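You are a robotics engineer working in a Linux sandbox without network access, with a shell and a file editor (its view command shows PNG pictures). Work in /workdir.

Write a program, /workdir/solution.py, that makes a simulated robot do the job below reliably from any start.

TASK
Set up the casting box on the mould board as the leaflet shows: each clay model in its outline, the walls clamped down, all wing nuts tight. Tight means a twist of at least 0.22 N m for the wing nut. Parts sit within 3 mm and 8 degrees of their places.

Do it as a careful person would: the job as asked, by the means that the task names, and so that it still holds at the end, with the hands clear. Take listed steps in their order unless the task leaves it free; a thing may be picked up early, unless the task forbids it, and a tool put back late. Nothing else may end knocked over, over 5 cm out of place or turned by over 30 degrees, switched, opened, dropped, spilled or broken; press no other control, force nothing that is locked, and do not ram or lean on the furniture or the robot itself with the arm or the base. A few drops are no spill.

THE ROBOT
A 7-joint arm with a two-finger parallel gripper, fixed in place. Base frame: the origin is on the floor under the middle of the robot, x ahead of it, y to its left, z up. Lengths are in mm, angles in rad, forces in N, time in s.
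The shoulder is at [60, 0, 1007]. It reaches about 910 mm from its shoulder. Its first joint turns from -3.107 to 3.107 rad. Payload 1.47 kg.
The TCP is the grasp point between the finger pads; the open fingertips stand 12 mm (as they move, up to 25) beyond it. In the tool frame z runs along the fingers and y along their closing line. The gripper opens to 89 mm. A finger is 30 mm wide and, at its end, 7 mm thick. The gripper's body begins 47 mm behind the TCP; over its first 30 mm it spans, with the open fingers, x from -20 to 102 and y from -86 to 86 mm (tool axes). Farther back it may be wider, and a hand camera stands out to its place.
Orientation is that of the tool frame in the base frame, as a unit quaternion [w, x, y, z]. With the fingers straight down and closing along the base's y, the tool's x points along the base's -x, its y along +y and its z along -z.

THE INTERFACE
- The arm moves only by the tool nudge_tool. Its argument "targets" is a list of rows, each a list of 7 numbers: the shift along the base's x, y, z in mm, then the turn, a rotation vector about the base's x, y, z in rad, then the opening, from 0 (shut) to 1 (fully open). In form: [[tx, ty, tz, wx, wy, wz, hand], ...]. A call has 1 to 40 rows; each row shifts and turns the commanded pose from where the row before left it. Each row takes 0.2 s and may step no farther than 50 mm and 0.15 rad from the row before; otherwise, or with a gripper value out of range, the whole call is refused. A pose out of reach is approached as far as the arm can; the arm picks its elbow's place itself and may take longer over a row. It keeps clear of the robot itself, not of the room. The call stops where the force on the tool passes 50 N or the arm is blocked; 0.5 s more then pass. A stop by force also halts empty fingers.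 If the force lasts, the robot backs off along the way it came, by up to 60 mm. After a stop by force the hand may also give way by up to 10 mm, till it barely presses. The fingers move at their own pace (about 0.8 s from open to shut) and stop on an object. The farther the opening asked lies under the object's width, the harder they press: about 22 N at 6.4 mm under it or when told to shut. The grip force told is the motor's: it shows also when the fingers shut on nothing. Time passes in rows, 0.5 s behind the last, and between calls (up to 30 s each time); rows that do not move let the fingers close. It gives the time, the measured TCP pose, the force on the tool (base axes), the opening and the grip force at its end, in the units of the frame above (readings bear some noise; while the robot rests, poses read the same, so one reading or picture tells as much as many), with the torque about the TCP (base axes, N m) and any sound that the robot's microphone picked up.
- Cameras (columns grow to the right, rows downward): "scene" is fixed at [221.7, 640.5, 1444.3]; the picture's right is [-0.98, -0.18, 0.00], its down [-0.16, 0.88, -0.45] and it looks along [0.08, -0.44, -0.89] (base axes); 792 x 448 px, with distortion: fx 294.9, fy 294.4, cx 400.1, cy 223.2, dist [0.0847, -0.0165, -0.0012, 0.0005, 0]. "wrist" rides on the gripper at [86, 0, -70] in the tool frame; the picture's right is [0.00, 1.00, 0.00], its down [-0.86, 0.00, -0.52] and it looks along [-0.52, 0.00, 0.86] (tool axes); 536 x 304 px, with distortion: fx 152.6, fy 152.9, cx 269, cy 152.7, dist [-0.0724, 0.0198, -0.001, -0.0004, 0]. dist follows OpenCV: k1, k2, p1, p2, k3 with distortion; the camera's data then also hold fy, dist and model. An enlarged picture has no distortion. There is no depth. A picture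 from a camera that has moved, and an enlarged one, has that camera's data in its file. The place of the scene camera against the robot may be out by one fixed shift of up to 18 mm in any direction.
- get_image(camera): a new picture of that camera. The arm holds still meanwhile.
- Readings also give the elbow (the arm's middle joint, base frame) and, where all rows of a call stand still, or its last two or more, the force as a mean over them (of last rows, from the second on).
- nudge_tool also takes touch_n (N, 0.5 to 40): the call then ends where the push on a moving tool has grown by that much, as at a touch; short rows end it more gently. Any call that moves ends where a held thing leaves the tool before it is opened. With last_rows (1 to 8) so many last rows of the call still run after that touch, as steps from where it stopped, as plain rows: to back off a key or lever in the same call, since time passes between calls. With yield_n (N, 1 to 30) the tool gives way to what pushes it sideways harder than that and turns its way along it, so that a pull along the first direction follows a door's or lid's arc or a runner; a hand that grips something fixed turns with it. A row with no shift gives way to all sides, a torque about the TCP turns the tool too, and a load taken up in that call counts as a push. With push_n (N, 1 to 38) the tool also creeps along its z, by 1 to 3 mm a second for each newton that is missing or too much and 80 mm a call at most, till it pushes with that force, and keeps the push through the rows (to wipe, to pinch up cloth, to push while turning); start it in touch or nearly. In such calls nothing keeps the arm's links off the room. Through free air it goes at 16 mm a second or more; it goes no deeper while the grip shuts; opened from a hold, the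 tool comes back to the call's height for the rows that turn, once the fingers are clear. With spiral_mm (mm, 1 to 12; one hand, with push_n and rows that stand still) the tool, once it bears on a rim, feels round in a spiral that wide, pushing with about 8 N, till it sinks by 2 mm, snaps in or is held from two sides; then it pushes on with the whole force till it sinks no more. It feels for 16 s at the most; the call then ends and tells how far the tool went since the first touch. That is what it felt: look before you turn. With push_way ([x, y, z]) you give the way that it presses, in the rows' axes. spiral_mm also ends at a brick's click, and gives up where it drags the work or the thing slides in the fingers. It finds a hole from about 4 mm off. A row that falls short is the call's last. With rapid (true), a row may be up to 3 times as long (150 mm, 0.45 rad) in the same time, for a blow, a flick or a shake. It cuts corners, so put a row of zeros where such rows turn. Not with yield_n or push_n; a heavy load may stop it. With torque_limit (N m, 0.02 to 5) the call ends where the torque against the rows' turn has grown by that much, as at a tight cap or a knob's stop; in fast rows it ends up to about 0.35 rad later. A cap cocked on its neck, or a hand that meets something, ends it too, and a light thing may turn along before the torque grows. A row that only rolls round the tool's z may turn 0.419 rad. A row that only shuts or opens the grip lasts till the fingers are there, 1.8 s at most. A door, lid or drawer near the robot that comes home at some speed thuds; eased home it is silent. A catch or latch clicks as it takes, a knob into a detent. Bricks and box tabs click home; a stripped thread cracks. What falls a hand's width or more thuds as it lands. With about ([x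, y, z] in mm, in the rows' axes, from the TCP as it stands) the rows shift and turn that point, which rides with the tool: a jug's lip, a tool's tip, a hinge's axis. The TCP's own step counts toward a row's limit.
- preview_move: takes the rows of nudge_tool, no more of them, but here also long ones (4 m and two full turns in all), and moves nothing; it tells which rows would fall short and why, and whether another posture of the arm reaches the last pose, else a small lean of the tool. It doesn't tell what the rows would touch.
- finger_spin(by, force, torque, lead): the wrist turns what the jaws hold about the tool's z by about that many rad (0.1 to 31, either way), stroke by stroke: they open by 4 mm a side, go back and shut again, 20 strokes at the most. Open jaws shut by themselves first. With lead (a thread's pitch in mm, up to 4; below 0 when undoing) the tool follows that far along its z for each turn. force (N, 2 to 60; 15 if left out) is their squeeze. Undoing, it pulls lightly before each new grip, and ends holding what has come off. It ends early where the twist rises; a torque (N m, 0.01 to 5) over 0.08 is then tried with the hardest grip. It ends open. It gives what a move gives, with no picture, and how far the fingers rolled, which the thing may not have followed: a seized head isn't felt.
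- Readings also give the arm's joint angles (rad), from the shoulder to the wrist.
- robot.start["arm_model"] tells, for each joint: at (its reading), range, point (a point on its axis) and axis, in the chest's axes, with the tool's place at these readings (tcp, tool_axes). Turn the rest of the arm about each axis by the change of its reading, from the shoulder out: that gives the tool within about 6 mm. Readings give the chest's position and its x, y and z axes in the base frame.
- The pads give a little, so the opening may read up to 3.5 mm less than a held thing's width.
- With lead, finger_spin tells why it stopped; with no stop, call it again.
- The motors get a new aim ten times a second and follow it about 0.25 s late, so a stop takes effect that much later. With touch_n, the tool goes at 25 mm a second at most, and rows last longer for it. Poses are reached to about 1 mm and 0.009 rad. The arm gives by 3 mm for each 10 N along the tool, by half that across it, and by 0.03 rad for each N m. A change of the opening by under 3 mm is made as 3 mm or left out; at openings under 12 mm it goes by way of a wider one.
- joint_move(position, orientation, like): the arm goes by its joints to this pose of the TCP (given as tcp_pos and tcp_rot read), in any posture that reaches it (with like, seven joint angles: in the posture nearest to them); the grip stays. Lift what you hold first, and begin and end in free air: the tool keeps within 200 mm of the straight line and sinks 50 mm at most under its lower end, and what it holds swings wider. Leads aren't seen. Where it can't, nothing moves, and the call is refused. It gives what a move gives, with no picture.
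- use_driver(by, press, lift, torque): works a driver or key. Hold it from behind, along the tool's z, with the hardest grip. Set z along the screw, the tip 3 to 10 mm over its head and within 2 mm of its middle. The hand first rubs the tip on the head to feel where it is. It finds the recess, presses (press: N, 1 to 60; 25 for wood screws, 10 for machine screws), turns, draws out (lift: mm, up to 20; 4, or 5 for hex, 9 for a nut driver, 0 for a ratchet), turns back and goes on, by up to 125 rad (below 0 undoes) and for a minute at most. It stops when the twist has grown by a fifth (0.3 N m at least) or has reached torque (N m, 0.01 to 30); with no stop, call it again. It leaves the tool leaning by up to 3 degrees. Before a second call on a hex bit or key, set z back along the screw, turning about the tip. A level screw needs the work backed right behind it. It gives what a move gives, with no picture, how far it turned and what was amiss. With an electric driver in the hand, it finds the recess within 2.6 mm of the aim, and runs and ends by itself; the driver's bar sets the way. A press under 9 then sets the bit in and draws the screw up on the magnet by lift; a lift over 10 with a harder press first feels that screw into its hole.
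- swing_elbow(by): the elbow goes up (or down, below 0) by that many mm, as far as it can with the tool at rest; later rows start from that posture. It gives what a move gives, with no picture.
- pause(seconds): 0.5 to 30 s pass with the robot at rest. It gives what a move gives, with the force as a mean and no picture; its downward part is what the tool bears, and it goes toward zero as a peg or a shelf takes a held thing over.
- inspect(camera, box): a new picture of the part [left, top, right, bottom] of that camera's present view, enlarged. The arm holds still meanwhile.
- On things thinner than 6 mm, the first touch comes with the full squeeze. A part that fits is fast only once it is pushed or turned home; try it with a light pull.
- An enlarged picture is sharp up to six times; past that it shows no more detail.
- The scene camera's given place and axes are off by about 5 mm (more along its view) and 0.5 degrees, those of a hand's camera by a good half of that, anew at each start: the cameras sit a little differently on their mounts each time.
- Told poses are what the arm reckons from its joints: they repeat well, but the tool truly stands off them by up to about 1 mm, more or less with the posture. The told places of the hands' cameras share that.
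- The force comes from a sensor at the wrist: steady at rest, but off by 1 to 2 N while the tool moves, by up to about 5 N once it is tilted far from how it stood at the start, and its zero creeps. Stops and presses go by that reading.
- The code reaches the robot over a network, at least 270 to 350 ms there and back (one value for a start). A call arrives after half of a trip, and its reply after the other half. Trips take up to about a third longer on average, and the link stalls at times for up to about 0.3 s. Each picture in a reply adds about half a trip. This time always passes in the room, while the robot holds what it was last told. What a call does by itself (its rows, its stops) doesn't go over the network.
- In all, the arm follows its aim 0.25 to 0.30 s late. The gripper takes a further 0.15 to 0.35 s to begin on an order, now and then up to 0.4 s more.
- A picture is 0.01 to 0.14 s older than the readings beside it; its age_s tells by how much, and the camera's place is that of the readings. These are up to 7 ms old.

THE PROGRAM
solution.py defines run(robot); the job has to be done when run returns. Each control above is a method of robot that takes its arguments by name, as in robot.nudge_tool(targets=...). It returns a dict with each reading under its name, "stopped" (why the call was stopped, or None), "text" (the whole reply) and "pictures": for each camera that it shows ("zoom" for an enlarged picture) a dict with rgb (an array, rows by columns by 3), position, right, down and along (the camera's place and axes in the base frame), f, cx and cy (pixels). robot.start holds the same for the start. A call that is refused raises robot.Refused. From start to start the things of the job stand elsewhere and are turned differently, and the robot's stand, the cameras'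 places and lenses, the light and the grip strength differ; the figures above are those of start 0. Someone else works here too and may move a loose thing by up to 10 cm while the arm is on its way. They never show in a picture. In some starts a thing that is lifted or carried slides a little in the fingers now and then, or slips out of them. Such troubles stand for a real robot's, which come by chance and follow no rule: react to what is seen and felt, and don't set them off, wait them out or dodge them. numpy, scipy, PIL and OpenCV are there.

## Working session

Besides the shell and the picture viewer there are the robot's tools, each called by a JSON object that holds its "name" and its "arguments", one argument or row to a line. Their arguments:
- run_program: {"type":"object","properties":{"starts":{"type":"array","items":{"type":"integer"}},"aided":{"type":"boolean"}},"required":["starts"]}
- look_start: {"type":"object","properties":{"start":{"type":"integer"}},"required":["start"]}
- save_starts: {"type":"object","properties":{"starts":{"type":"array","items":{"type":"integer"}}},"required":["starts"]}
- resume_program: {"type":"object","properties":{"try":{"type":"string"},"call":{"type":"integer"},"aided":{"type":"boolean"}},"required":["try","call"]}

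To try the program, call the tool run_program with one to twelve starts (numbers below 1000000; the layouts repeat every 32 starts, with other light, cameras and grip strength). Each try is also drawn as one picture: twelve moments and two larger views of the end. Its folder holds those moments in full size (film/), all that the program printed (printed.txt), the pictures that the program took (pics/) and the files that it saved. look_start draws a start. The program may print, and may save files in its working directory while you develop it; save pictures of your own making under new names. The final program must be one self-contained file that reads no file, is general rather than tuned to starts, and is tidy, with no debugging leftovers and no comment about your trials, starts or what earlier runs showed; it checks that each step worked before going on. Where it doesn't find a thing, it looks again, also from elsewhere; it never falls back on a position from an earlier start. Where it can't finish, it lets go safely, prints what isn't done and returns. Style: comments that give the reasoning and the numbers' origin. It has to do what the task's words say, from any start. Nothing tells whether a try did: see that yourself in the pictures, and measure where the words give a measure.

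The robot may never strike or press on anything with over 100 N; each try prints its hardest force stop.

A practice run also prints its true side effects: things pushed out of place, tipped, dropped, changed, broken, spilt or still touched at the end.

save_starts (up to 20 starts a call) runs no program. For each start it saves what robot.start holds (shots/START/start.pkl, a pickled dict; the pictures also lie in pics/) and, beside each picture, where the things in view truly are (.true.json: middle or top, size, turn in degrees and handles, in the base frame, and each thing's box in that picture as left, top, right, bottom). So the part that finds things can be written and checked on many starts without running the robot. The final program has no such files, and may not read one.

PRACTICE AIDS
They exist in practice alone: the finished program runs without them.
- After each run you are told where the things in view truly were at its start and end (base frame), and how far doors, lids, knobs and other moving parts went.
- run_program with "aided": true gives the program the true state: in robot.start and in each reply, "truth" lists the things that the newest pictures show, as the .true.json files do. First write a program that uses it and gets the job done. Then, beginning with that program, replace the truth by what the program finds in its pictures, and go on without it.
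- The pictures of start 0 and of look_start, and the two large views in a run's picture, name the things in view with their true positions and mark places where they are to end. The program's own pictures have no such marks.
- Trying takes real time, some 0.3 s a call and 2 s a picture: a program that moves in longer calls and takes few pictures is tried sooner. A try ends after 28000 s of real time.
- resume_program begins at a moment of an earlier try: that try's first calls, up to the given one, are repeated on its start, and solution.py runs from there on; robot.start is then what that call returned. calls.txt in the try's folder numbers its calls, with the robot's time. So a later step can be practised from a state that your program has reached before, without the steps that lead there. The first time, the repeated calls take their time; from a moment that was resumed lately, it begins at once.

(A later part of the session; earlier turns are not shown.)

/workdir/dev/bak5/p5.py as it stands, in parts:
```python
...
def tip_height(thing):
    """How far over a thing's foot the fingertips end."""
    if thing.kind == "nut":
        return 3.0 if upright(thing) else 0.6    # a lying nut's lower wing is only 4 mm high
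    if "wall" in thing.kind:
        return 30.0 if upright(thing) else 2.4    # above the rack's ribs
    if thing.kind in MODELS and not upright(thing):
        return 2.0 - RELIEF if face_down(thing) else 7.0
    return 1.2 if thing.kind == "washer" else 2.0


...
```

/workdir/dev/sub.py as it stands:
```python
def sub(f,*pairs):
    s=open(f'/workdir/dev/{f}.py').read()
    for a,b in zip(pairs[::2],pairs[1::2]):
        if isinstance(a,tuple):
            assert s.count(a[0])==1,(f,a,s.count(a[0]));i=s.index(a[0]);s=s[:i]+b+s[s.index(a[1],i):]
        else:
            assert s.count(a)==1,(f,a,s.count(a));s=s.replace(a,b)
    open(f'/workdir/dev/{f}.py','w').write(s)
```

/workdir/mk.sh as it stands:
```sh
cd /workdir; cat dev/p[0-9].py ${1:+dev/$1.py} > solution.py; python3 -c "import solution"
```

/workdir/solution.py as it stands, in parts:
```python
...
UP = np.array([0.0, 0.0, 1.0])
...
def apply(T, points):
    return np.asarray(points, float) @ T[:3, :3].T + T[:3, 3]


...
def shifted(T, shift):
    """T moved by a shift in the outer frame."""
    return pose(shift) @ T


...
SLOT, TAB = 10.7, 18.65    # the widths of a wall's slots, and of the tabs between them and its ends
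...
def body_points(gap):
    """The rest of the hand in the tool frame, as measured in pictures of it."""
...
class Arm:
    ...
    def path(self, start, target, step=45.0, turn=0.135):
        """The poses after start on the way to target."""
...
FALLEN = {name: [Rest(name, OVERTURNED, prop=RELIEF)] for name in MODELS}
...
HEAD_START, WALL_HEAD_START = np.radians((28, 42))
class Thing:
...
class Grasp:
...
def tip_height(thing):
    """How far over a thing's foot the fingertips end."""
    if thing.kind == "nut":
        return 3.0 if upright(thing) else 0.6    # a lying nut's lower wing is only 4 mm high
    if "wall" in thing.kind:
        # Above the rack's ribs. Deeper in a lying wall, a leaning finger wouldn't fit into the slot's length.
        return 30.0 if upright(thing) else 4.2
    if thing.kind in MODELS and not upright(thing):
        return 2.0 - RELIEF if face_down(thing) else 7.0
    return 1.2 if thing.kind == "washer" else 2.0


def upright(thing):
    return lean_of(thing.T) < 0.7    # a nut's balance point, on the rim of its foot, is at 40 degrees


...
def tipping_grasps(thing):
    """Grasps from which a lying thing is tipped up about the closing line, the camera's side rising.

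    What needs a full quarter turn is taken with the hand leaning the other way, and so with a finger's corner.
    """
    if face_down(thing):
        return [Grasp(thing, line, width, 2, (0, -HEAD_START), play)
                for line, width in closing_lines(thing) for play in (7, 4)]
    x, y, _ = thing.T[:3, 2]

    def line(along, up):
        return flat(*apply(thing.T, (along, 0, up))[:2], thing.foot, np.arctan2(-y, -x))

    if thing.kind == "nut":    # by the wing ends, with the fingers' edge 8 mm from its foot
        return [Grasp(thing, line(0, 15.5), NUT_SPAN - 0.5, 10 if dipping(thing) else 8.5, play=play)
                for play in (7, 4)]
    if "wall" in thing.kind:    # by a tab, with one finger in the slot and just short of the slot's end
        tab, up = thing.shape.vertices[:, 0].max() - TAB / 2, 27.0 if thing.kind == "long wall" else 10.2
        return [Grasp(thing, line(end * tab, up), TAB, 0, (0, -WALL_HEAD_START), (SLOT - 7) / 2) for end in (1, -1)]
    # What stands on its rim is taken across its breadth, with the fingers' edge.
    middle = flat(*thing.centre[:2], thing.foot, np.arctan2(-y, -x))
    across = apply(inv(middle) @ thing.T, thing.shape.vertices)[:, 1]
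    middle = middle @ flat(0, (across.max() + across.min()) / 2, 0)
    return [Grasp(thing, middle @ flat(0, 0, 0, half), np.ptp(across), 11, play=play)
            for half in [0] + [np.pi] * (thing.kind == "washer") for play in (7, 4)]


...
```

View /tmp/m.png

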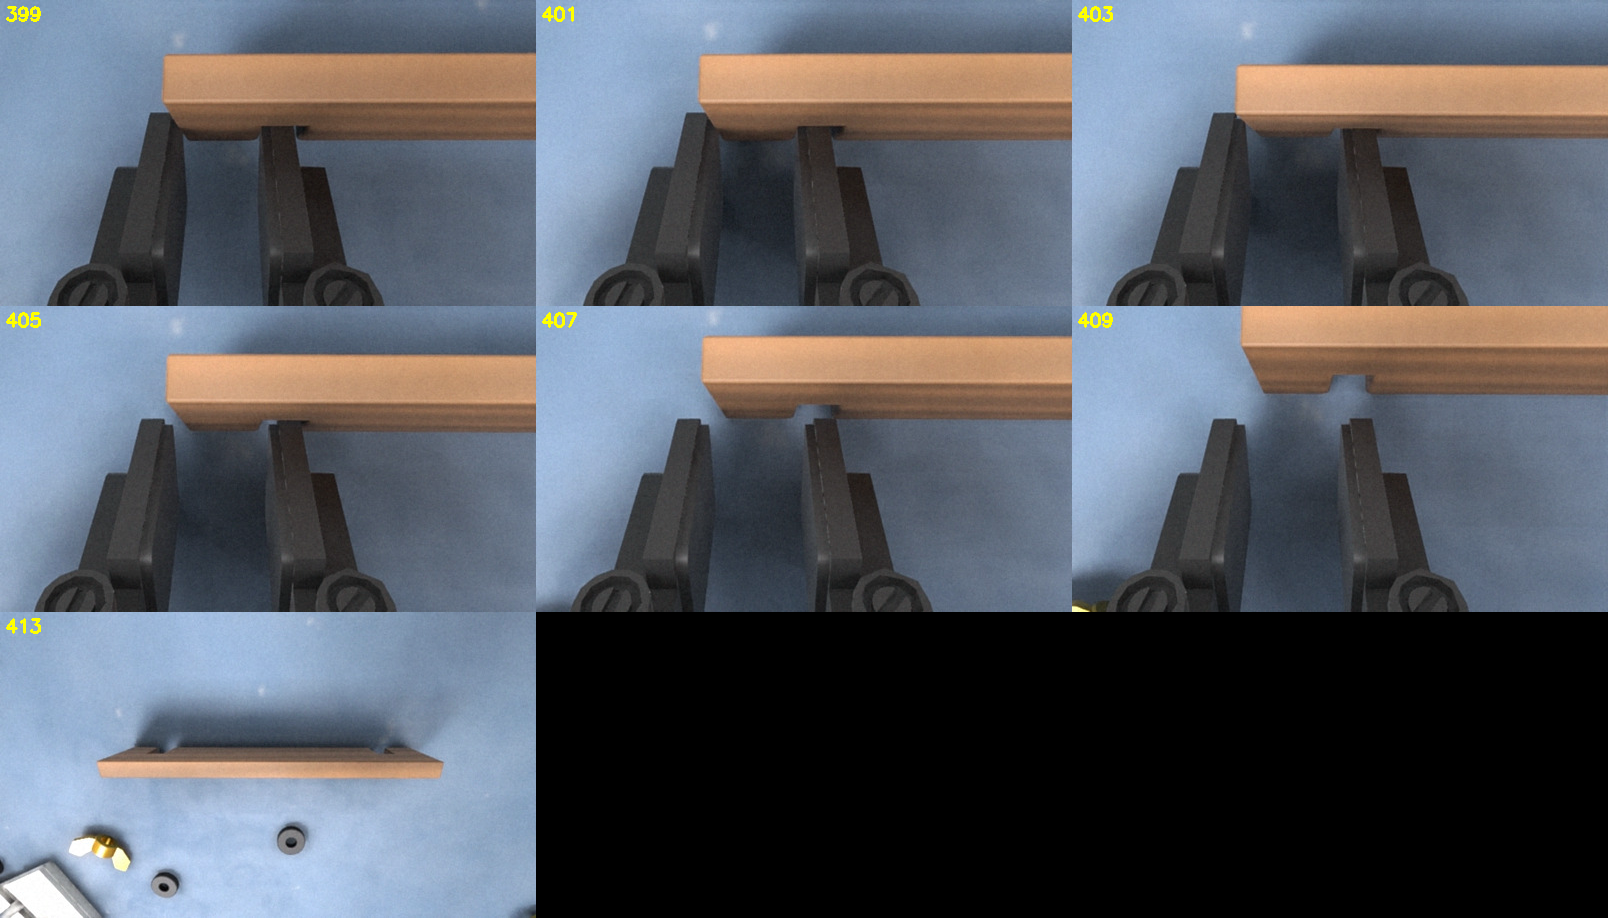

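```bash
cd /workdir && python3 - <<'E'
import sys; sys.path.insert(0,'dev')
from sub import sub
sub('p5','''        # Above the rack's ribs. Deeper in a lying wall, a leaning finger wouldn't fit into the slot's length.
        return 30.0 if upright(thing) else 4.2
''','''        return 30.0 if upright(thing) else 2.4    # above the rack's ribs
''')
sub('p5',('    if "wall" in thing.kind:    # by a tab','    # What stands on its rim'),'''    if "wall" in thing.kind:
        # By a tab, with one finger in the slot. A short wall stands on its tabs, and the leaning finger
        # fits between the table and the slot's end only if it is less than 5 mm deep in the slot.
        up, rise = (27.0, 0.5) if thing.kind == "long wall" else (10.2, 1.8)
        tabs = [shifted(line(end * (thing.shape.vertices[:, 0].max() - TAB / 2), up), UP * rise) for end in (1, -1)]
        return [Grasp(thing, tab, TAB, 0, (0, -WALL_HEAD_START), (SLOT - 7) / 2) for tab in tabs]
''')
E
sh mk.sh; python3 - <<'E'
import sys; sys.path.insert(0,'/workdir')
from solution import *
for k in ('long wall','short wall'):
    t=Thing(k,FALLEN[k][0].T)
    for g in tipping_grasps(t): print(k,apply(g.T,body_points(22))[:,2].min())
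E
cat dev/labc.py dev/chaos_part.py; cat dev/t_quick.py dev/t_exa.py
```

```text
long wall 8.146572106129433
long wall 8.146572106129433
short wall 9.44657210612943
short wall 9.44657210612943


# ---- practice only ----
def _persist(self,step,*arguments):
    trouble=None;fails=0
    for _ in range(13):
        try:
            if trouble:
                self.clear_hand();trouble=None
            if step(*arguments): return
        except Failed as failure:
            trouble=failure;self.shaken=True;fails+=('slipped' not in str(failure))+9*('to be found' in str(failure))
            if fails>5: break
    raise trouble or Failed('too many steps')
Job.persist=_persist
_NAME={'long wall':'long mould','short wall':'short mould'}
def _strays(j,kind):
    return [t for t in (_S.get('truth') or []) if _NAME.get(kind,kind) in t['name'] and not any(o.kind==kind and np.linalg.norm(o.centre-t['centre'])<9 for o in j.bench.things)]
_find0=Job.find
def _find_once(self,kind,near):
    _S['last']=(self.bench.loose(kind)+[_S.get('last')])[0]
    thing=_S['last']=_find0(self,kind,near)
    tr=[t for t in (_S.get('truth') or []) if _NAME.get(kind,kind) in t['name']]
    if tr:
        t=min(tr,key=lambda t:np.linalg.norm(thing.centre-t['centre']))
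        if t['tilt']>2 and kind!='nut' or thing.askew or np.linalg.norm(thing.centre-t['centre'])>5: _log('   truth',t['centre'],t['tilt'],t['foot_top_z'])
    return thing
Job.find=_find_once
def _lost(j,kind,e):
    _log('CHAOS LOST',kind,e);print('LOST',kind,e);t=_S['last']
    with contextlib.suppress(Failed):
        j.clear_hand()
    if t in j.bench.things and not t.placed: j.bench.things.remove(t)
    with contextlib.suppress(Failed):
        j.go_to_view(t.centre,300);j.look(box(t.shape.vertices,t.T,250));s=_strays(j,kind)
        if not s: j.arm.robot.get_image(camera='scene');s=_strays(j,kind)
        for x in sorted(s,key=lambda x:np.linalg.norm(t.centre-x['centre']))[:1]:
            c=np.array(x['centre']);_log('   stray',apply(inv(j.bench.board),c),x['tilt'],x['foot_top_z'],'away %.0f'%np.linalg.norm(c-t.centre))
            if c[2]>700:
                j.bench.clutter.append((Shape([(rect(-x['size'][0]/2,x['size'][0]/2,-20,20),0,x['foot_top_z'][1]-740)],step=50),flat(*c[:2],740,np.radians(x['yaw']))))
                j.go_to_view(c,210 if t.long else 150);j.look(box(t.shape.vertices,flat(*c,np.radians(x['yaw'])),40))
def _try(j,kind,place):
    try: j.persist(j.install,kind,place);return True
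    except Failed as e: _lost(j,kind,e);return False
def _begin(robot):
    j=Job(robot);_S['rng']=np.random.default_rng(int(abs(j.pictures['wrist']['rgb'].astype(int).sum()))%100000)
    j.find_board()
    for tiles in TILES:
        if j.missing(): j.survey(tiles)
    return j
_C=dict(armed=None,done=[])
_travel0=Job.travel
def _travel(s,T):
    if s.held and np.linalg.norm(T[:2,3]-s.arm.T[:2,3])>60:
        if sum(t is s.held for t in _C['done'])<_MAX and _S['rng'].random()<_P.get(s.held.kind,_P['model']): _C['armed']=s;_C['done'].append(s.held)
    try: return _travel0(s,T)
    finally: _C['armed']=None
Job.travel=_travel
_rows0=Arm.rows
def _rows(a,steps,gaps=None,**o):
    j=_C['armed']
    if j is None or gaps: return _rows0(a,steps,gaps,**o)
    _C['armed']=None
    k=int(_S['rng'].integers(0,max(1,len(steps)-3)))
    steps=steps[:k+4]; g=a.gap+14
    _rows0(a,steps,[0]*k+[g]*(len(steps)-k))
    _rows0(a,[STILL]*2,[0]*2)
    a.stopped='the held thing left the tool'; a.aim=a.T
    _log('CHAOS drop',j.held.kind,'row',k,'at',apply(inv(j.bench.board),a.T[:3,3]))
Arm.rows=_rows
def _run(robot):
    j=_begin(robot);ok=True
    for kind in KIT:
        if kind==_STOP or kind in('bar','short wall','washer') and not ok: return
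        for place in KIT[kind]:
            if not _try(j,kind,place) and kind not in MODELS:
                ok=False
                if not (kind in('washer','nut') and j.bench.loose(kind) and _try(j,kind,place)): break
            if not j.bench.loose(kind): break
        if kind=='washer': KIT['nut']=[p for p in KIT['nut'] if j.bench.part_at('washer',p)]
"""the first close look of each recorded locate, by the quick path"""
from t_loc import *
for run in sys.argv[1:]:
    n=0
    for call,idx,st,shots in cases(run):
        j=RJ(st,shots[:1]);t=j.bench.things[idx];M.clear();T0=t.T.copy()
        tru=[x for x in (shots[0].get('truth') or []) if NAME.get(t.kind,t.kind) in x['name'] and np.linalg.norm(t.centre[:2]-x['centre'][:2])<22]
        try: r=j.locate(t)
        except Out: r=False
        x=min(tru,key=lambda x:np.linalg.norm(t.centre-x['centre'])) if tru else None;n+=1
        lean=np.degrees(lean_of(t.T));m=sorted(set(M))[::-1]
        rival=[a for a in m if abs(a[2]-lean)>20][:1]
        bad=(r and not x and t.kind!='nut') or (x and (not r or np.linalg.norm(t.centre-x['centre'])>4.5 or min(abs(lean-x['tilt']),abs(180-lean-x['tilt'])+99*(t.kind not in('bar','washer')))>12))
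        if bad or t.askew or r and rival and rival[0][0]>m[0][0]-.08 and t.kind not in MODELS: print(run,call,t.kind,r,'BAD'*bool(bad),'ASKEW'*t.askew,t.centre.round(),round(lean),x and (x['centre'],x['tilt']),m[:1],rival)
"""replays the recorded examines against the truth"""
from t_loc import *
import all as A
_max=max;BEST=[]
def mx(*a,**k):
    r=_max(*a,**k)
    if isinstance(r,tuple) and len(r)==2 and np.shape(r[1])==(4,4): BEST.append('%s%.2f'%(j.bench.things[idx].kind[0],r[0]))
    return r
A.max=mx
for run in sys.argv[1:]:
    tr=load(run);n=0;t0=time.time();E=tr['examines'] or [];starts=sorted([e[0] for e in E]+[l[0] for l in tr['locates']])
    for call,idx,spot,st in E:
        shots=[s for s in tr['shots'] if s['call']>call][:3];j=RJ(st,shots);t=j.bench.things[idx];n+=1
        try: r=j.examine(t,spot)
        except Out: continue
        tru=[x for s in shots for x in (s.get('truth') or []) if NAME.get(t.kind,t.kind) in x['name']]
        c=t.centre if r else spot;x=min(tru,key=lambda x:np.linalg.norm(c-x['centre'])) if tru else None
        lean=np.degrees(lean_of(t.T));d=np.linalg.norm(c-x['centre']) if x else 999;dt=abs(lean-x['tilt']) if x else 0
        if t.kind in('washer','bar') and x: dt=min(dt,abs(180-lean-x['tilt']))
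        if (not r and d<60) or r and (999>d>5.5 or dt>12 or t.askew): print(run[9:],call,t.kind,r,'ASKEW'*bool(t.askew),'d %.0f'%d,'lean',round(lean),x and x['tilt'],'foot %.1f'%(t.foot-j.bench.table),flush=True)
    print(run,n,'%.0fs'%(time.time()-t0),' '.join(BEST));BEST.clear()
```

```bash
cd /workdir && cat dev/dbg.py dev/labc.py dev/chaos_part.py > dev/chaos.py; echo "_P={'model':0.3,'long wall':0.5,'short wall':0.5,'bar':0.5,'washer':0.5,'nut':0.65};_MAX=1;_STOP=None" >> dev/chaos.py; sh mk.sh chaos; cat dev/all.py | head -5; (timeout 2400 python3 dev/t_quick.py 034_start71 034_start72 034_start75 034_start76 > /tmp/quick.txt 2>&1 &) ; (timeout 2400 python3 dev/t_exa.py 034_start71 034_start72 034_start75 034_start76 > /tmp/exa.txt 2>&1 &)
```

```text
import pickle,sys,json,glob,time,os
_here=os.path.dirname(os.path.abspath(__file__))
for _f in sorted(glob.glob(_here+'/p[0-9].py')): exec(compile(open(_f).read(),_f,'exec'))
from mont import mont
np.set_printoptions(precision=2,suppress=True,linewidth=200)
```

{"name": "run_program", "arguments": {
  "starts": [71,75,77,78,79,80],
  "aided": true
}}

```text
start 71: the program ran to its end; ended at 2102 s after 816 calls; force stops 0; side effects: none; picture: runs/040_start71/film.png
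truly, at the start (base frame, mm): owl model middle [746.0, 125.0, 749.0], turned 41.0 degrees; bear model middle [606.0, 142.0, 749.0], turned -103.0 degrees; pig model middle [704.0, 56.0, 748.0], turned -161.0 degrees; paw model middle [537.0, 100.0, 748.0], turned 57.0 degrees; heart model middle [664.0, -4.0, 748.0], turned 10.0 degrees; leaf model middle [733.0, -88.0, 748.0], turned 163.0 degrees; long mould wall middle [193.0, 511.0, 772.0], turned -19.0 degrees; short mould wall middle [163.0, 424.0, 772.0], turned -19.0 degrees; clamp bar middle [303.0, 604.0, 746.0], turned -41.0 degrees; long mould wall middle [208.0, 554.0, 772.0], turned -19.0 degrees; short mould wall middle [178.0, 467.0, 772.0], turned -19.0 degrees; clamp bar middle [417.0, 608.0, 746.0], turned -51.0 degrees; thick washer middle [627.0, 444.0, 744.0], turned 121.0 degrees; thick washer middle [466.0, 59.0, 744.0], turned 132.0 degrees; thick washer middle [575.0, -31.0, 744.0], turned 118.0 degrees; wing nut middle [849.0, 150.0, 748.0], turned -26.0 degrees
truly, at the end (base frame, mm): owl model middle [433.0, 376.0, 767.0], turned -45.0 degrees; bear model middle [475.0, 334.0, 767.0], turned -45.0 degrees; pig model middle [517.0, 291.0, 766.0], turned -45.0 degrees; paw model middle [388.0, 332.0, 766.0], turned -46.0 degrees; heart model middle [429.0, 288.0, 766.0], turned -45.0 degrees; leaf model middle [472.0, 246.0, 766.0], turned 135.0 degrees; long mould wall middle [504.0, 361.0, 778.0], turned 135.0 degrees; short mould wall middle [524.0, 240.0, 778.0], turned -135.0 degrees; clamp bar middle [382.0, 382.0, 810.0], turned -135.0 degrees; long mould wall middle [402.0, 259.0, 778.0], turned 135.0 degrees; short mould wall middle [382.0, 381.0, 778.0], turned 45.0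 degrees; clamp bar middle [523.0, 241.0, 810.0], turned -135.0 degrees; thick washer middle [440.0, 157.0, 820.0], turned -17.0 degrees; thick washer middle [606.0, 325.0, 820.0], turned 78.0 degrees; thick washer middle [465.0, 466.0, 820.0], turned -177.0 degrees; thick washer middle [298.0, 298.0, 820.0], turned -115.0 degrees
LOST nut the jaws shut to 12 mm, the nut measures 43

start 75: the program ran to its end; ended at 2358 s after 911 calls; force stops 0; side effects: none; picture: runs/040_start75/film.png
truly, at the start (base frame, mm): owl model middle [652.0, 389.0, 749.0], turned -133.0 degrees; bear model middle [410.0, 136.0, 749.0], turned 111.0 degrees; pig model middle [517.0, 249.0, 748.0], turned 135.0 degrees; paw model middle [692.0, 255.0, 748.0], turned -106.0 degrees; heart model middle [240.0, 294.0, 748.0], turned 166.0 degrees; leaf model middle [475.0, 95.0, 748.0], turned 167.0 degrees; long mould wall middle [46.0, 644.0, 772.0], turned -48.0 degrees; short mould wall middle [-23.0, 583.0, 772.0], turned -48.0 degrees; clamp bar middle [137.0, 731.0, 746.0], turned 142.0 degrees; long mould wall middle [80.0, 675.0, 772.0], turned -48.0 degrees; short mould wall middle [11.0, 614.0, 772.0], turned -48.0 degrees; clamp bar middle [325.0, 715.0, 746.0], turned -47.0 degrees; thick washer middle [655.0, 61.0, 744.0], turned 28.0 degrees; thick washer middle [443.0, 591.0, 744.0], turned -7.0 degrees; thick washer middle [713.0, 347.0, 744.0], turned -121.0 degrees; thick washer middle [575.0, 78.0, 744.0], turned -119.0 degrees
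truly, at the end (base frame, mm): owl model middle [291.0, 518.0, 767.0], turned -45.0 degrees; bear model middle [334.0, 475.0, 767.0], turned -45.0 degrees; pig model middle [376.0, 434.0, 766.0], turned -45.0 degrees; paw model middle [247.0, 472.0, 766.0], turned -45.0 degrees; heart model middle [288.0, 428.0, 766.0], turned -42.0 degrees; leaf model middle [331.0, 388.0, 766.0], turned 135.0 degrees; long mould wall middle [363.0, 503.0, 778.0], turned -45.0 degrees; short mould wall middle [241.0, 524.0, 778.0], turned -135.0 degrees; clamp bar middle [382.0, 382.0, 810.0], turned -135.0 degrees; long mould wall middle [260.0, 402.0, 778.0], turned -45.0 degrees; short mould wall middle [382.0, 382.0, 778.0], turned -135.0 degrees; clamp bar middle [240.0, 524.0, 810.0], turned 45.0 degrees; thick washer middle [157.0, 440.0, 820.0], turned 82.0 degrees; thick washer middle [324.0, 606.0, 820.0], turned 22.0 degrees; thick washer middle [465.0, 465.0, 820.0], turned -125.0 degrees; thick washer middle [298.0, 299.0, 820.0], turned 70.0 degrees

start 77: the program ran to its end; ended at 1806 s after 675 calls; force stops 0; side effects: none; picture: runs/040_start77/film.png
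truly, at the start (base frame, mm): owl model middle [648.0, 170.0, 749.0], turned 21.0 degrees; bear model middle [662.0, -5.0, 749.0], turned -27.0 degrees; pig model middle [513.0, -6.0, 748.0], turned 115.0 degrees; paw model middle [547.0, 53.0, 748.0], turned 42.0 degrees; heart model middle [497.0, 202.0, 748.0], turned -53.0 degrees; leaf model middle [426.0, 72.0, 748.0], turned 4.0 degrees; long mould wall middle [47.0, 566.0, 772.0], turned -56.0 degrees; short mould wall middle [-30.0, 514.0, 772.0], turned -56.0 degrees; clamp bar middle [141.0, 675.0, 746.0], turned -37.0 degrees; long mould wall middle [85.0, 591.0, 772.0], turned -56.0 degrees; short mould wall middle [8.0, 540.0, 772.0], turned -56.0 degrees; clamp bar middle [300.0, 652.0, 746.0], turned -49.0 degrees; thick washer middle [590.0, -18.0, 744.0], turned 171.0 degrees; thick washer middle [621.0, 265.0, 744.0], turned -167.0 degrees; thick washer middle [777.0, 239.0, 744.0], turned 180.0 degrees; thick washer middle [586.0, 311.0, 744.0], turned 73.0 degrees
truly, at the end (base frame, mm): owl model middle [292.0, 447.0, 767.0], turned -45.0 degrees; bear model middle [334.0, 405.0, 767.0], turned -45.0 degrees; pig model middle [377.0, 362.0, 766.0], turned -45.0 degrees; paw model middle [246.0, 402.0, 766.0], turned -45.0 degrees; heart model middle [288.0, 359.0, 766.0], turned -45.0 degrees; leaf model middle [331.0, 316.0, 766.0], turned -45.0 degrees; long mould wall middle [260.0, 331.0, 778.0], turned -45.0 degrees; short mould wall middle [241.0, 453.0, 778.0], turned -135.0 degrees; clamp bar middle [241.0, 454.0, 810.0], turned -135.0 degrees; long mould wall middle [362.0, 433.0, 778.0], turned -45.0 degrees; short mould wall middle [382.0, 311.0, 778.0], turned 45.0 degrees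; clamp bar middle [382.0, 311.0, 810.0], turned -135.0 degrees; thick washer middle [157.0, 370.0, 820.0], turned -163.0 degrees; thick washer middle [465.0, 395.0, 820.0], turned 46.0 degrees; thick washer middle [298.0, 228.0, 820.0], turned -151.0 degrees; thick washer middle [324.0, 536.0, 820.0], turned 117.0 degrees

start 78: the program ran to its end; ended at 2586 s after 1000 calls; force stops 0; side effects: none; picture: runs/040_start78/film.png
truly, at the start (base frame, mm): owl model middle [472.0, 108.0, 749.0], turned 15.0 degrees; bear model middle [647.0, 85.0, 749.0], turned 45.0 degrees; pig model middle [333.0, 171.0, 748.0], turned -20.0 degrees; paw model middle [843.0, 257.0, 748.0], turned 45.0 degrees; heart model middle [837.0, 150.0, 748.0], turned -89.0 degrees; leaf model middle [570.0, 54.0, 748.0], turned 53.0 degrees; long mould wall middle [130.0, 581.0, 772.0], turned -12.0 degrees; short mould wall middle [110.0, 491.0, 772.0], turned -12.0 degrees; clamp bar middle [413.0, 674.0, 746.0], turned 143.0 degrees; long mould wall middle [139.0, 626.0, 772.0], turned -12.0 degrees; short mould wall middle [120.0, 536.0, 772.0], turned -12.0 degrees; clamp bar middle [286.0, 670.0, 746.0], turned -57.0 degrees; thick washer middle [532.0, 482.0, 744.0], turned -49.0 degrees; thick washer middle [675.0, 393.0, 744.0], turned 121.0 degrees; thick washer middle [600.0, 155.0, 744.0], turned -104.0 degrees; thick washer middle [494.0, 170.0, 744.0], turned -129.0 degrees
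truly, at the end (base frame, mm): owl model middle [398.0, 411.0, 767.0], turned -45.0 degrees; bear model middle [440.0, 369.0, 767.0], turned -45.0 degrees; pig model middle [483.0, 327.0, 766.0], turned -45.0 degrees; paw model middle [353.0, 367.0, 766.0], turned -45.0 degrees; heart model middle [393.0, 323.0, 766.0], turned -45.0 degrees; leaf model middle [437.0, 281.0, 766.0], turned 135.0 degrees; long mould wall middle [366.0, 296.0, 778.0], turned -45.0 degrees; short mould wall middle [488.0, 276.0, 778.0], turned -135.0 degrees; clamp bar middle [488.0, 276.0, 810.0], turned 45.0 degrees; long mould wall middle [469.0, 398.0, 778.0], turned 135.0 degrees; short mould wall middle [347.0, 418.0, 778.0], turned -135.0 degrees; clamp bar middle [347.0, 418.0, 810.0], turned 45.0 degrees; thick washer middle [431.0, 501.0, 820.0], turned -50.0 degrees; thick washer middle [405.0, 192.0, 820.0], turned -154.0 degrees; thick washer middle [571.0, 359.0, 820.0], turned 73.0 degrees; thick washer middle [263.0, 334.0, 820.0], turned -94.0 degrees

start 79: the program ran to its end; ended at 2890 s after 1099 calls; force stops 0; side effects: none; picture: runs/040_start79/film.png
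truly, at the start (base frame, mm): owl model middle [408.0, -590.0, 749.0], turned -36.0 degrees; bear model middle [392.0, -481.0, 749.0], turned 112.0 degrees; pig model middle [563.0, -358.0, 748.0], turned -166.0 degrees; paw model middle [248.0, -248.0, 748.0], turned -141.0 degrees; heart model middle [321.0, -341.0, 748.0], turned -2.0 degrees; leaf model middle [635.0, -339.0, 748.0], turned -119.0 degrees; long mould wall middle [405.0, 237.0, 772.0], turned -83.0 degrees; short mould wall middle [314.0, 225.0, 772.0], turned -83.0 degrees; clamp bar middle [521.0, 210.0, 746.0], turned -84.0 degrees; long mould wall middle [451.0, 242.0, 772.0], turned -83.0 degrees; short mould wall middle [360.0, 231.0, 772.0], turned -83.0 degrees; clamp bar middle [693.0, 259.0, 746.0], turned -141.0 degrees; thick washer middle [499.0, -480.0, 744.0], turned 103.0 degrees; thick washer middle [356.0, -291.0, 744.0], turned -5.0 degrees; thick washer middle [641.0, -191.0, 744.0], turned 73.0 degrees; thick washer middle [540.0, -558.0, 744.0], turned -173.0 degrees
truly, at the end (base frame, mm): owl model middle [472.0, -40.0, 767.0], turned -90.0 degrees; bear model middle [473.0, -100.0, 767.0], turned -90.0 degrees; pig model middle [473.0, -160.0, 766.0], turned -90.0 degrees; paw model middle [409.0, -41.0, 766.0], turned -90.0 degrees; heart model middle [407.0, -100.0, 766.0], turned -90.0 degrees; leaf model middle [408.0, -160.0, 766.0], turned -90.0 degrees; long mould wall middle [368.0, -100.0, 778.0], turned -90.0 degrees; short mould wall middle [440.0, 0.0, 778.0], turned 180.0 degrees; clamp bar middle [441.0, -200.0, 810.0], turned 0.0 degrees; long mould wall middle [512.0, -100.0, 778.0], turned 90.0 degrees; short mould wall middle [440.0, -200.0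, 778.0], turned -180.0 degrees; clamp bar middle [440.0, 1.0, 810.0], turned 180.0 degrees; thick washer middle [322.0, -1.0, 820.0], turned 158.0 degrees; thick washer middle [558.0, -199.0, 820.0], turned 139.0 degrees; thick washer middle [558.0, 0.0, 820.0], turned 82.0 degrees; thick washer middle [323.0, -201.0, 820.0], turned -25.0 degrees
LOST nut the nut can't be taken where it lies

start 80: the program ran to its end; ended at 2929 s after 1135 calls; force stops 0; side effects: mb nut on the floor; picture: runs/040_start80/film.png
truly, at the start (base frame, mm): owl model middle [505.0, 83.0, 749.0], turned 137.0 degrees; bear model middle [537.0, 22.0, 749.0], turned 63.0 degrees; pig model middle [316.0, 129.0, 748.0], turned 35.0 degrees; paw model middle [760.0, 119.0, 748.0], turned 21.0 degrees; heart model middle [677.0, -71.0, 748.0], turned -102.0 degrees; leaf model middle [623.0, -126.0, 748.0], turned 92.0 degrees; long mould wall middle [163.0, 487.0, 772.0], turned -48.0 degrees; short mould wall middle [95.0, 426.0, 772.0], turned -48.0 degrees; clamp bar middle [231.0, 580.0, 746.0], turned 140.0 degrees; long mould wall middle [197.0, 518.0, 772.0], turned -48.0 degrees; short mould wall middle [129.0, 456.0, 772.0], turned -48.0 degrees; clamp bar middle [278.0, 665.0, 746.0], turned -47.0 degrees; thick washer middle [638.0, 203.0, 744.0], turned 83.0 degrees; thick washer middle [807.0, 184.0, 744.0], turned -134.0 degrees; thick washer middle [458.0, 53.0, 744.0], turned 149.0 degrees; thick washer middle [669.0, 83.0, 744.0], turned 62.0 degrees
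truly, at the end (base frame, mm): owl model middle [397.0, 341.0, 767.0], turned -45.0 degrees; bear model middle [440.0, 298.0, 767.0], turned -45.0 degrees; pig model middle [483.0, 256.0, 766.0], turned -45.0 degrees; paw model middle [353.0, 297.0, 766.0], turned -45.0 degrees; heart model middle [394.0, 253.0, 766.0], turned -45.0 degrees; leaf model middle [438.0, 211.0, 766.0], turned 134.0 degrees; long mould wall middle [367.0, 224.0, 778.0], turned 135.0 degrees; short mould wall middle [347.0, 346.0, 778.0], turned 45.0 degrees; clamp bar middle [488.0, 205.0, 810.0], turned 45.0 degrees; long mould wall middle [469.0, 327.0, 778.0], turned 135.0 degrees; short mould wall middle [488.0, 205.0, 778.0], turned -135.0 degrees; clamp bar middle [347.0, 347.0, 810.0], turned -135.0 degrees; thick washer middle [430.0, 430.0, 820.0], turned -1.0 degrees; thick washer middle [405.0, 121.0, 820.0], turned -135.0 degrees; thick washer middle [262.0, 263.0, 820.0], turned -154.0 degrees; thick washer middle [571.0, 289.0, 820.0], turned 67.0 degrees
LOST nut the nut can't be taken where it lies
```

```bash
cd /workdir; cat /tmp/quick.txt /tmp/exa.txt; cat dev/lh.sh; for s in 71 75 77 78 79 80; do echo "== $s: drops $(grep -c 'CHAOS drop' runs/040_start$s/log.txt) nutdrops $(grep -c 'CHAOS drop nut' runs/040_start$s/log.txt) slips $(grep -c 'slipped' runs/040_start$s/log.txt) nutslips $(grep -c 'nut slipped' runs/040_start$s/log.txt)"; grep -E "FAILED|LOST|stray" runs/040_start$s/log.txt | grep -v slipped | cut -c1-150; done
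```

```text
034_start71 174 short wall True BAD  [270. 446. 744.] 90 None [(1.1, 750, 90)] [(0.73, 771, 0)]
034_start71 288 bar True BAD  [330. 502. 745.] 0 None [(1.22, 745, 0)] []
034_start71 357 washer True BAD  [557. 175. 750.] 90 None [(1.13, 750, 90)] [(0.71, 743, 0)]
034_start72 201 pig False BAD  [376. 362. 765.] 0 ([376.0, 362.0, 766.0], 0) [] []
034_start72 239 pig False BAD  [380. 373. 741.] 0 ([376.0, 362.0, 766.0], 0) [] []
034_start72 286 pig False BAD  [365. 375. 741.] 0 ([376.0, 362.0, 766.0], 0) [] []
034_start75 83 paw True BAD  [660. 285. 746.] 0 None [(1.12, 751, 180)] [(1.12, 751, 180)]
034_start75 240 short wall True BAD  [139. 561. 766.] 0 None [(1.2, 766, 0)] [(0.85, 750, 90)]
034_start75 270 bar True BAD  [299. 775. 746.] 0 None [(1.35, 746, 0)] []
034_start75 291 bar True BAD  [323. 741. 746.] 0 None [(1.25, 746, 0)] []
034_start76 46 owl True BAD  [ 451. -375.  746.] 0 None [(1.11, 751, 180)] [(1.11, 751, 180)]
034_start76 151 leaf True BAD  [641. -84. 751.] 180 None [(1.23, 751, 180)] [(1.23, 746, 0)]
034_start76 360 bar True BAD  [650. 447. 746.] 0 None [(1.3, 746, 0)] []
034_start76 550 washer True BAD  [431. -78. 744.] 0 None [(1.12, 744, 0)] [(0.81, 751, 90)]
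71 290 bar True ASKEW d 1 lean 5 5 foot 0.2
71 512 nut True  d 264 lean 90 90 foot 0.0
71 550 nut True  d 169 lean 0 90 foot 0.0
71 570 nut True  d 275 lean 90 90 foot 0.0
034_start71 12 187s s1.36 s1.37 s1.36 b1.33 b1.44 w1.31 n1.12 n1.08 n1.17 n1.18 n1.13
72 209 pig False  d 1 lean 0 0 foot 18.0
72 241 pig False  d 31 lean 0 0 foot -6.0
72 256 pig False  d 30 lean 0 0 foot -6.0
72 295 pig False  d 31 lean 0 0 foot -6.0
72 304 pig False  d 32 lean 0 0 foot -6.0
034_start72 11 47s l1.37 s1.00
034_start75 5 43s p1.33 l1.28 s1.32 b1.45 b1.46
76 244 long wall True ASKEW d 1 lean 91 90 foot 17.8
034_start76 15 91s o1.30 l1.32 l1.33 l1.21 l1.18 b1.46 b1.45 b1.46 b1.48 w1.32 w1.23 w1.29 n1.08 n1.21
# sh dev/lh.sh RUN FROM TO : very compact log
awk -v a=$2 -v b=$3 '$1>=a && $1<=b' runs/$1/log.txt | grep -vE " lower -?[0-9]| hold | seated | sits | cal |survey" | sed -E 's/^ *([0-9]+) +[0-9]+ /\1 /; s/ polar.*//; s/ r [0-9]+$//; s/(stood \[[^]]*\]).*/\1/; s/the commanded pose is now the measured one//; s/nudge_tool//; s/ +/ /g; s/([0-9][0-9])\.[0-9]([] ])/\1\2/g' | cut -c1-130
== 71: drops 6 nutdrops 3 slips 6 nutslips 3
 292  765   FAILED the arm fell short
 310  810   FAILED the arm fell short
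 454 1168   FAILED a finger met something on the way down to the nut
 470 1213   FAILED a finger met something on the way down to the nut
 589 1518   FAILED the jaws shut to 11 mm, the nut measures 18
 609 1572   FAILED the jaws shut to 20 mm, the nut measures 43
 709 1820   FAILED the jaws shut to 11 mm, the nut measures 20
 730 1873   FAILED the jaws shut to 11 mm, the nut measures 18
 750 1926   FAILED the jaws shut to 11 mm, the nut measures 18
 770 1982   FAILED the jaws shut to 11 mm, the nut measures 42
 776 1995   FAILED the arm fell short
 791 2035   FAILED the jaws shut to 11 mm, the nut measures 18
 796 2048   FAILED the arm fell short
 811 2092   FAILED the jaws shut to 12 mm, the nut measures 43
 811 2092 CHAOS LOST nut the jaws shut to 12 mm, the nut measures 43
== 75: drops 11 nutdrops 3 slips 12 nutslips 3
 344  938   FAILED the arm fell short
 362  983   FAILED the arm fell short
 565 1514   FAILED a finger met something on the way down to the washer
 578 1544   FAILED a finger met something on the way down to the washer
 632 1669   FAILED a finger met something on the way down to the washer
 648 1706   FAILED the jaws shut to 0 mm, the washer measures 22
== 77: drops 10 nutdrops 4 slips 10 nutslips 4
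== 78: drops 10 nutdrops 3 slips 10 nutslips 3
 208  532   FAILED a finger met something on the way down to the long wall
 354  965   FAILED the arm fell short
 483 1313   FAILED the arm fell short
 500 1359   FAILED the arm fell short
 616 1629   FAILED the arm fell short
 621 1639   FAILED the arm fell short
 633 1673   FAILED the arm fell short
 664 1752   FAILED the arm fell short
 681 1797   FAILED the arm fell short
 687 1811   FAILED the arm fell short
 850 2211   FAILED the arm fell short
== 79: drops 14 nutdrops 4 slips 21 nutslips 8
  92  247   FAILED the jaws shut to 0 mm, the pig measures 47
 653 1729   FAILED the nut has turned in the fingers
 937 2447   FAILED the nut can't be taken where it lies
 947 2475   FAILED the nut can't be taken where it lies
1044 2732   FAILED the nut can't be taken where it lies
1054 2760   FAILED the nut can't be taken where it lies
1064 2788   FAILED the nut can't be taken where it lies
1074 2816   FAILED the nut can't be taken where it lies
1084 2845   FAILED the nut can't be taken where it lies
1094 2874   FAILED the nut can't be taken where it lies
1094 2874 CHAOS LOST nut the nut can't be taken where it lies
== 80: drops 12 nutdrops 4 slips 13 nutslips 4
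 634 1677   FAILED the arm fell short
 652 1716   FAILED the arm fell short
 719 1877   FAILED the arm fell short
 736 1914   FAILED the arm fell short
 753 1952   FAILED the arm fell short
1075 2770   FAILED the jaws shut to 0 mm, the nut measures 27
1086 2791   FAILED the nut can't be taken where it lies
1096 2820   FAILED the nut can't be taken where it lies
1107 2850   FAILED the nut can't be taken where it lies
1118 2880   FAILED the nut can't be taken where it lies
1129 2911   FAILED the nut can't be taken where it lies
1129 2911 CHAOS LOST nut the nut can't be taken where it lies
```

```bash
cd /workdir && sh dev/lh.sh 040_start71 430 820; cat dev/t_m.py; cat dev/t_tr.py
```

```text
431 CHAOS drop nut row 29 at [202 64 31]
432 FAILED the nut slipped out of the fingers
436 locate nut True [681 320 748] moved 0.9 lean 90 merit [1.18, 1.06]
436 truth [849.0, 150.0, 748] 90 [735.0, 762]
440 review True
445 pick nut w 41 gap 40 play 6.0
449 aside [667 257 830]
451 locate nut True [672 248 747] moved 11 lean 123 merit [1.15, 0.73]
451 truth [849.0, 150.0, 748] 90 [735.0, 762]
454 lower(pick) 13.8
454 FAILED a finger met something on the way down to the nut
464 examine [663. 215. 748.] True sups ['0.34/58', '0.33/59', '0.89/123', '0.89/123', '0.33/87', '0.34/87', '0.87/91', '0.87/91', 
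464 locate nut True [672 248 747] moved 0.1 lean 123 merit [1.24, 1.23]
464 truth [849.0, 150.0, 748] 90 [735.0, 762]
467 review True
470 lower(pick) 13.7
470 FAILED a finger met something on the way down to the nut
480 examine [663. 214. 748.] True sups ['0.30/87', '0.31/87', '0.85/91', '0.85/91', '0.26/88', '0.26/88', '0.51/91', '0.51/91', '0
480 locate nut True [663 214 748] moved 42 lean 90 merit [1.28, 1.28]
480 truth [849.0, 150.0, 748] 90 [735.0, 762]
484 review True
489 pick nut w 42 gap 41 play 6.0
493 aside [652 182 825]
496 locate nut True [652 174 748] moved 1.3 lean 90 merit [1.29, 0.88]
496 truth [849.0, 150.0, 748] 90 [735.0, 762]
501 pick nut w 41 gap 40 play 7.0
508 stood [631 115 750]
518 examine [627. 115. 751.] True sups ['0.48/177', '0.48/177', '0.88/1', '0.88/1', '0.88/1', '0.88/1', '0.48/177', '0.48/177', '0
518 locate nut True [628 114 750] moved 3.8 lean 0 merit [1.16, 1.1]
518 truth [849.0, 150.0, 748] 90 [735.0, 762]
523 pick nut w 16 gap 16 play 7.0
530 == installed nut
532 locate nut True [711 217 748] moved 0.3 lean 90 merit [1.26, 0.87]
532 truth [849.0, 150.0, 748] 90 [735.0, 762]
537 pick nut w 41 gap 40 play 7.0
539 CHAOS drop nut row 14 at [263. -11 95]
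540 FAILED the nut slipped out of the fingers
550 examine [641. 124. 748.] True sups ['0.33/87', '0.32/87', '0.79/91', '0.79/91', '0.31/88', '0.31/88', '0.78/91', '0.78/91'] co
550 locate nut True [641 124 748] moved 26 lean 90 merit [1.27, 1.25]
550 truth [849.0, 150.0, 748] 90 [735.0, 762]
553 review True
558 pick nut w 41 gap 40 play 7.0
566 stood [631 114 750]
568 locate nut True [628 114. 750] moved 3.4 lean 0 merit [1.13, 0.51]
568 truth [849.0, 150.0, 748] 90 [735.0, 762]
573 pick nut w 16 gap 16 play 7.0
580 == installed nut
582 locate nut True [850 150 748] moved 0.8 lean 90 merit [1.18, 0.95]
589 FAILED the jaws shut to 11 mm, the nut measures 18
599 examine [848. 146. 748.] True sups ['0.40/92', '0.39/92', '0.83/89', '0.83/89', '0.36/92', '0.36/92', '0.74/90', '0.74/90', '0
599 locate nut True [848 146 748] moved 4.5 lean 90 merit [1.26, 1.23]
602 review True
609 FAILED the jaws shut to 20 mm, the nut measures 43
620 examine [672. 249. 747.] True sups ['0.39/55', '0.39/55', '0.92/123', '0.92/123', '0.35/52', '0.36/52', '0.91/123', '0.91/123'
620 locate nut True [672 249. 747] moved 0.3 lean 123 merit [1.19, 1.12]
620 truth [852.0, 138.0, 747] 124 [734.0, 760]
624 review True
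629 pick nut w 41 gap 41 play 7.0
636 stood [677 225 748]
638 locate nut True [677 227 748] moved 2.4 lean 90 merit [1.18, 1.08]
638 truth [852.0, 138.0, 747] 124 [734.0, 760]
643 pick nut w 41 gap 40 play 7.0
645 CHAOS drop nut row 5 at [260 -3.3 76]
646 FAILED the nut slipped out of the fingers
656 examine [634. 122. 748.] True sups ['0.28/90', '0.28/90', '0.85/91', '0.85/91', '0.27/90', '0.27/90', '0.85/91', '0.85/91', '0
656 locate nut True [634 122. 748] moved 14 lean 90 merit [1.2, 1.19]
656 truth [852.0, 138.0, 747] 124 [734.0, 760]
660 review True
665 pick nut w 41 gap 40 play 7.0
673 stood [631 116 750]
683 examine [630. 116. 751.] True sups ['0.43/178', '0.43/178', '0.90/0', '0.90/0', '0.43/177', '0.43/177', '0.90/0', '0.90/0'] co
683 locate nut True [629 115 750] moved 2.0 lean 0 merit [1.18, 1.14]
683 truth [852.0, 138.0, 747] 124 [734.0, 760]
688 pick nut w 16 gap 16 play 7.0
695 == installed nut
703 examine [853. 138. 747.] True sups ['0.34/52', '0.35/52', '0.94/123', '0.94/123', '0.34/51', '0.34/51', '0.95/123', '0.95/123'
703 locate nut True [852 137 747] moved 10 lean 123 merit [1.23, 1.16]
709 FAILED the jaws shut to 11 mm, the nut measures 20
720 examine [854. 133. 748.] True sups ['0.33/89', '0.33/89', '0.88/90', '0.88/90', '0.31/91', '0.31/91', '0.69/89', '0.69/89', '0
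720 locate nut True [854. 133 748] moved 5.9 lean 90 merit [1.27, 1.19]
723 review True
730 FAILED the jaws shut to 11 mm, the nut measures 18
740 examine [855. 128. 748.] True sups ['0.32/91', '0.31/91', '0.86/90', '0.86/90', '0.37/90', '0.38/90', '0.86/90', '0.86/90'] co
740 locate nut True [855 128 748] moved 4.7 lean 90 merit [1.24, 1.22]
743 review True
750 FAILED the jaws shut to 11 mm, the nut measures 18
760 examine [856. 123. 748.] True sups ['0.34/90', '0.34/90', '0.83/90', '0.83/90', '0.36/90', '0.39/90', '0.83/90', '0.83/90'] co
760 locate nut True [856. 123 748] moved 5.0 lean 90 merit [1.24, 1.23]
763 review True
770 FAILED the jaws shut to 11 mm, the nut measures 42
776 ! {} ['out of reach, approached as far as the arm can: row 1 (row 1: the arm is stretched; short by 3.0 mm and 0.017 rad)'] ga
776 FAILED the arm fell short
781 examine [863. 135. 748.] True sups ['0.35/89', '0.35/89', '0.83/90', '0.83/90', '0.35/90', '0.35/89', '0.71/90', '0.71/90', '0
781 locate nut True [862 135 748] moved 9.5 lean 90 merit [1.27, 1.18]
784 review True
791 FAILED the jaws shut to 11 mm, the nut measures 18
796 ! {} ['out of reach, approached as far as the arm can: row 1 (row 1: the arm is stretched; short by 5.0 mm and 0.035 rad)'] ga
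796 FAILED the arm fell short
801 examine [865. 130. 748.] True sups ['0.36/91', '0.35/91', '0.89/90', '0.89/90', '0.34/91', '0.35/91', '0.74/90', '0.74/90', '0
801 locate nut True [865 130. 748] moved 5.9 lean 90 merit [1.26, 1.19]
804 review True
811 FAILED the jaws shut to 12 mm, the nut measures 43
811 CHAOS LOST nut the jaws shut to 12 mm, the nut measures 43
816 end, cpu 306
from tr import *
run=sys.argv[1];a,b=map(int,sys.argv[2:4])
tr=load(run)
ims=[label(s['rgb'][...,::-1].copy(),s['call']) for s in tr['shots'] if a<=s['call']<=b]
print(len(ims))
sheet(ims[:12],3)
"""python3 dev/t_tr.py RUN FROM TO word : truth in the board frame"""
from tr import *
run=sys.argv[1];a,b=map(int,sys.argv[2:4]);tr=load(run);B=tr['states']['survey']['B'];last=None
for s in tr['shots']:
    if a<=s['call']<=b:
        o=sorted((t['name'][:5],apply(inv(B),t['centre']).round().astype(int).tolist(),t['tilt'],round(t['yaw']-np.degrees(yaw_of(B)))) for t in s['truth'] or [] if sys.argv[4] in t['name'] and np.abs(apply(inv(B),t['centre'])[:2]).max()<150)
        if o and o!=last: print(s['call'],o);last=o
```

```bash
cd /workdir && sh dev/lh.sh 040_start79 905 1100 | grep -v truth; sh dev/lh.sh 040_start80 1040 1135 | grep -v truth; python3 dev/t_m.py 040_start79 1030 1054
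```

```text
909 pick nut w 41 gap 40 play 7.0
917 stood [ 363 -472 750]
919 locate nut True [ 362 -470 750] moved 2.9 lean 0 merit [1.14, 0.44]
924 pick nut w 16 gap 16 play 7.0
926 CHAOS drop nut row 25 at [-25 -59. 123]
927 FAILED the nut slipped out of the fingers
937 examine [ 388. -149. 815.] True sups ['0.41/91', '0.41/91', '0.54/94', '0.54/94', '0.34/108', '0.34/108', '0.46/78', '0.47/78'
937 locate nut True [ 384 -161 766] moved 97 lean 90 merit [0.89, 0.88]
937 shove nut False [ 384 -161 766]
937 FAILED the nut can't be taken where it lies
947 examine [ 380. -160. 766.] True sups ['0.40/87', '0.40/87', '0.81/94', '0.81/94', '0.39/85', '0.39/85', '0.82/94', '0.82/94'] 
947 locate nut True [ 384 -162 766] moved 0.5 lean 90 merit [0.92, 0.81]
947 shove nut False [ 384 -162 766]
947 FAILED the nut can't be taken where it lies
957 examine [ 409. -522. 748.] False sups [] cov None
966 examine [ 277. -432. 748.] True sups ['0.34/56', '0.34/56', '0.88/122', '0.88/122', '0.34/55', '0.34/55', '0.87/122', '0.88/12
966 locate nut True [ 274 -427 747] moved 146 lean 123 merit [1.14, 0.91]
969 review True
974 pick nut w 41 gap 41 play 7.0
982 stood [ 294 -461 748]
984 locate nut True [ 292. -461 748] moved 2.8 lean 90 merit [1.2, 0.92]
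989 pick nut w 41 gap 40 play 7.0
990 ! {} stopped in row 5: the held thing left the tool; [] gap 2.3 F [0.3, 1.0, 0.2]
991 FAILED the nut slipped out of the fingers
1001 examine [ 334. -450. 748.] True sups ['0.41/90', '0.41/90', '0.76/91', '0.76/91', '0.42/90', '0.42/90', '0.70/88', '0.70/88',
1001 locate nut True [ 333 -450 748] moved 49 lean 90 merit [1.12, 1.05]
1004 review True
1009 pick nut w 41 gap 40 play 7.0
1017 stood [ 344. -441 750]
1019 locate nut True [ 343 -440 750] moved 1.2 lean 0 merit [1.06, 0.54]
1024 pick nut w 16 gap 16 play 7.0
1036 == installed nut
1044 examine [ 380. -160. 766.] True sups ['0.37/90', '0.37/90', '0.81/94', '0.81/94'] cov 0.71
1044 locate nut True [ 384 -162 766] moved 0.0 lean 90 merit [0.82, 0.78]
1044 shove nut False [ 384 -162 766]
1044 FAILED the nut can't be taken where it lies
1054 examine [ 380. -160. 766.] True sups ['0.39/88', '0.39/88', '0.82/95', '0.82/95', '0.35/87', '0.35/87', '0.83/95', '0.83/95']
1054 locate nut True [ 384 -162 766] moved 0.2 lean 90 merit [0.87, 0.87]
1054 shove nut False [ 384 -162 766]
1054 FAILED the nut can't be taken where it lies
1064 examine [ 381. -161. 766.] True sups ['0.43/90', '0.40/90', '0.78/93', '0.79/94', '0.40/89', '0.40/90', '0.58/93', '0.57/94',
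1064 locate nut True [ 384 -162. 766] moved 0.1 lean 90 merit [0.97, 0.94]
1064 shove nut False [ 384 -162. 766]
1064 FAILED the nut can't be taken where it lies
1074 examine [ 380. -161. 766.] True sups ['0.41/89', '0.41/89', '0.77/94', '0.78/94', '0.36/84', '0.36/84', '0.79/95', '0.78/95']
1074 locate nut True [ 384 -162 766] moved 0.2 lean 90 merit [0.9, 0.89]
1074 shove nut False [ 384 -162 766]
1074 FAILED the nut can't be taken where it lies
1084 examine [ 380. -160. 766.] True sups ['0.39/84', '0.39/84', '0.78/96', '0.78/96', '0.45/83', '0.44/83', '0.79/96', '0.79/96']
1084 locate nut True [ 384 -162. 766] moved 0.0 lean 90 merit [0.86, 0.86]
1084 shove nut False [ 384 -162. 766]
1084 FAILED the nut can't be taken where it lies
1094 examine [ 380. -160. 766.] True sups ['0.41/88', '0.42/88', '0.76/92', '0.76/92', '0.40/89', '0.40/89', '0.54/88', '0.54/88',
1094 locate nut True [ 384 -162 766] moved 0.4 lean 90 merit [0.87, 0.86]
1094 shove nut False [ 384 -162 766]
1094 FAILED the nut can't be taken where it lies
1094 CHAOS LOST nut the nut can't be taken where it lies
1099 end, cpu 424
1050 examine [342. 273. 827.] False sups ['0.42/132', '0.42/132', '0.42/53', '0.41/53'] cov 0.31
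1057 examine [295. 265. 827.] False sups ['0.31/94', '0.31/94', '0.28/87', '0.28/87'] cov 0.07
1070 examine [362. 253. 767.] True sups ['0.43/96', '0.43/96', '0.86/79', '0.85/79'] cov 0.78
1070 locate nut True [348 270 769] moved 67 lean 79 ASKEW merit [0.93, 0.93]
1075 FAILED the jaws shut to 0 mm, the nut measures 27
1086 examine [361. 254. 767.] True sups ['0.37/92', '0.37/92', '0.92/90', '0.92/90', '0.37/94', '0.36/93', '0.60/91', '0.60/91', '
1086 locate nut True [360 253 766] moved 20 lean 90 merit [1.04, 1.03]
1086 shove nut False [360 253 766]
1086 FAILED the nut can't be taken where it lies
1096 examine [361. 254. 767.] True sups ['0.36/93', '0.37/93', '0.87/91', '0.87/91', '0.37/93', '0.37/93', '0.67/92', '0.66/92', '
1096 locate nut True [360 254 766] moved 0.2 lean 90 merit [1.08, 1.01]
1096 shove nut False [360 254 766]
1096 FAILED the nut can't be taken where it lies
1107 examine [361. 254. 767.] True sups ['0.42/92', '0.42/91', '0.90/90', '0.90/90', '0.39/92', '0.38/92', '0.65/90', '0.65/90', '
1107 locate nut True [360 254. 766] moved 0.1 lean 90 merit [1.06, 1.04]
1107 shove nut False [360 254. 766]
1107 FAILED the nut can't be taken where it lies
1118 examine [360. 254. 767.] True sups ['0.40/92', '0.41/92', '0.90/90', '0.90/90', '0.35/90', '0.36/89', '0.63/91', '0.63/91', '
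1118 locate nut True [360 254 766] moved 0.1 lean 90 merit [1.05, 1.03]
1118 shove nut False [360 254 766]
1118 FAILED the nut can't be taken where it lies
1129 examine [361. 254. 767.] True sups ['0.40/93', '0.40/93', '0.91/91', '0.91/91', '0.42/93', '0.41/93', '0.64/91', '0.64/91', '
1129 locate nut True [360 253 766] moved 0.3 lean 90 merit [1.04, 1.02]
1129 shove nut False [360 253 766]
1129 FAILED the nut can't be taken where it lies
1129 CHAOS LOST nut the nut can't be taken where it lies
1135 end, cpu 444
9
```

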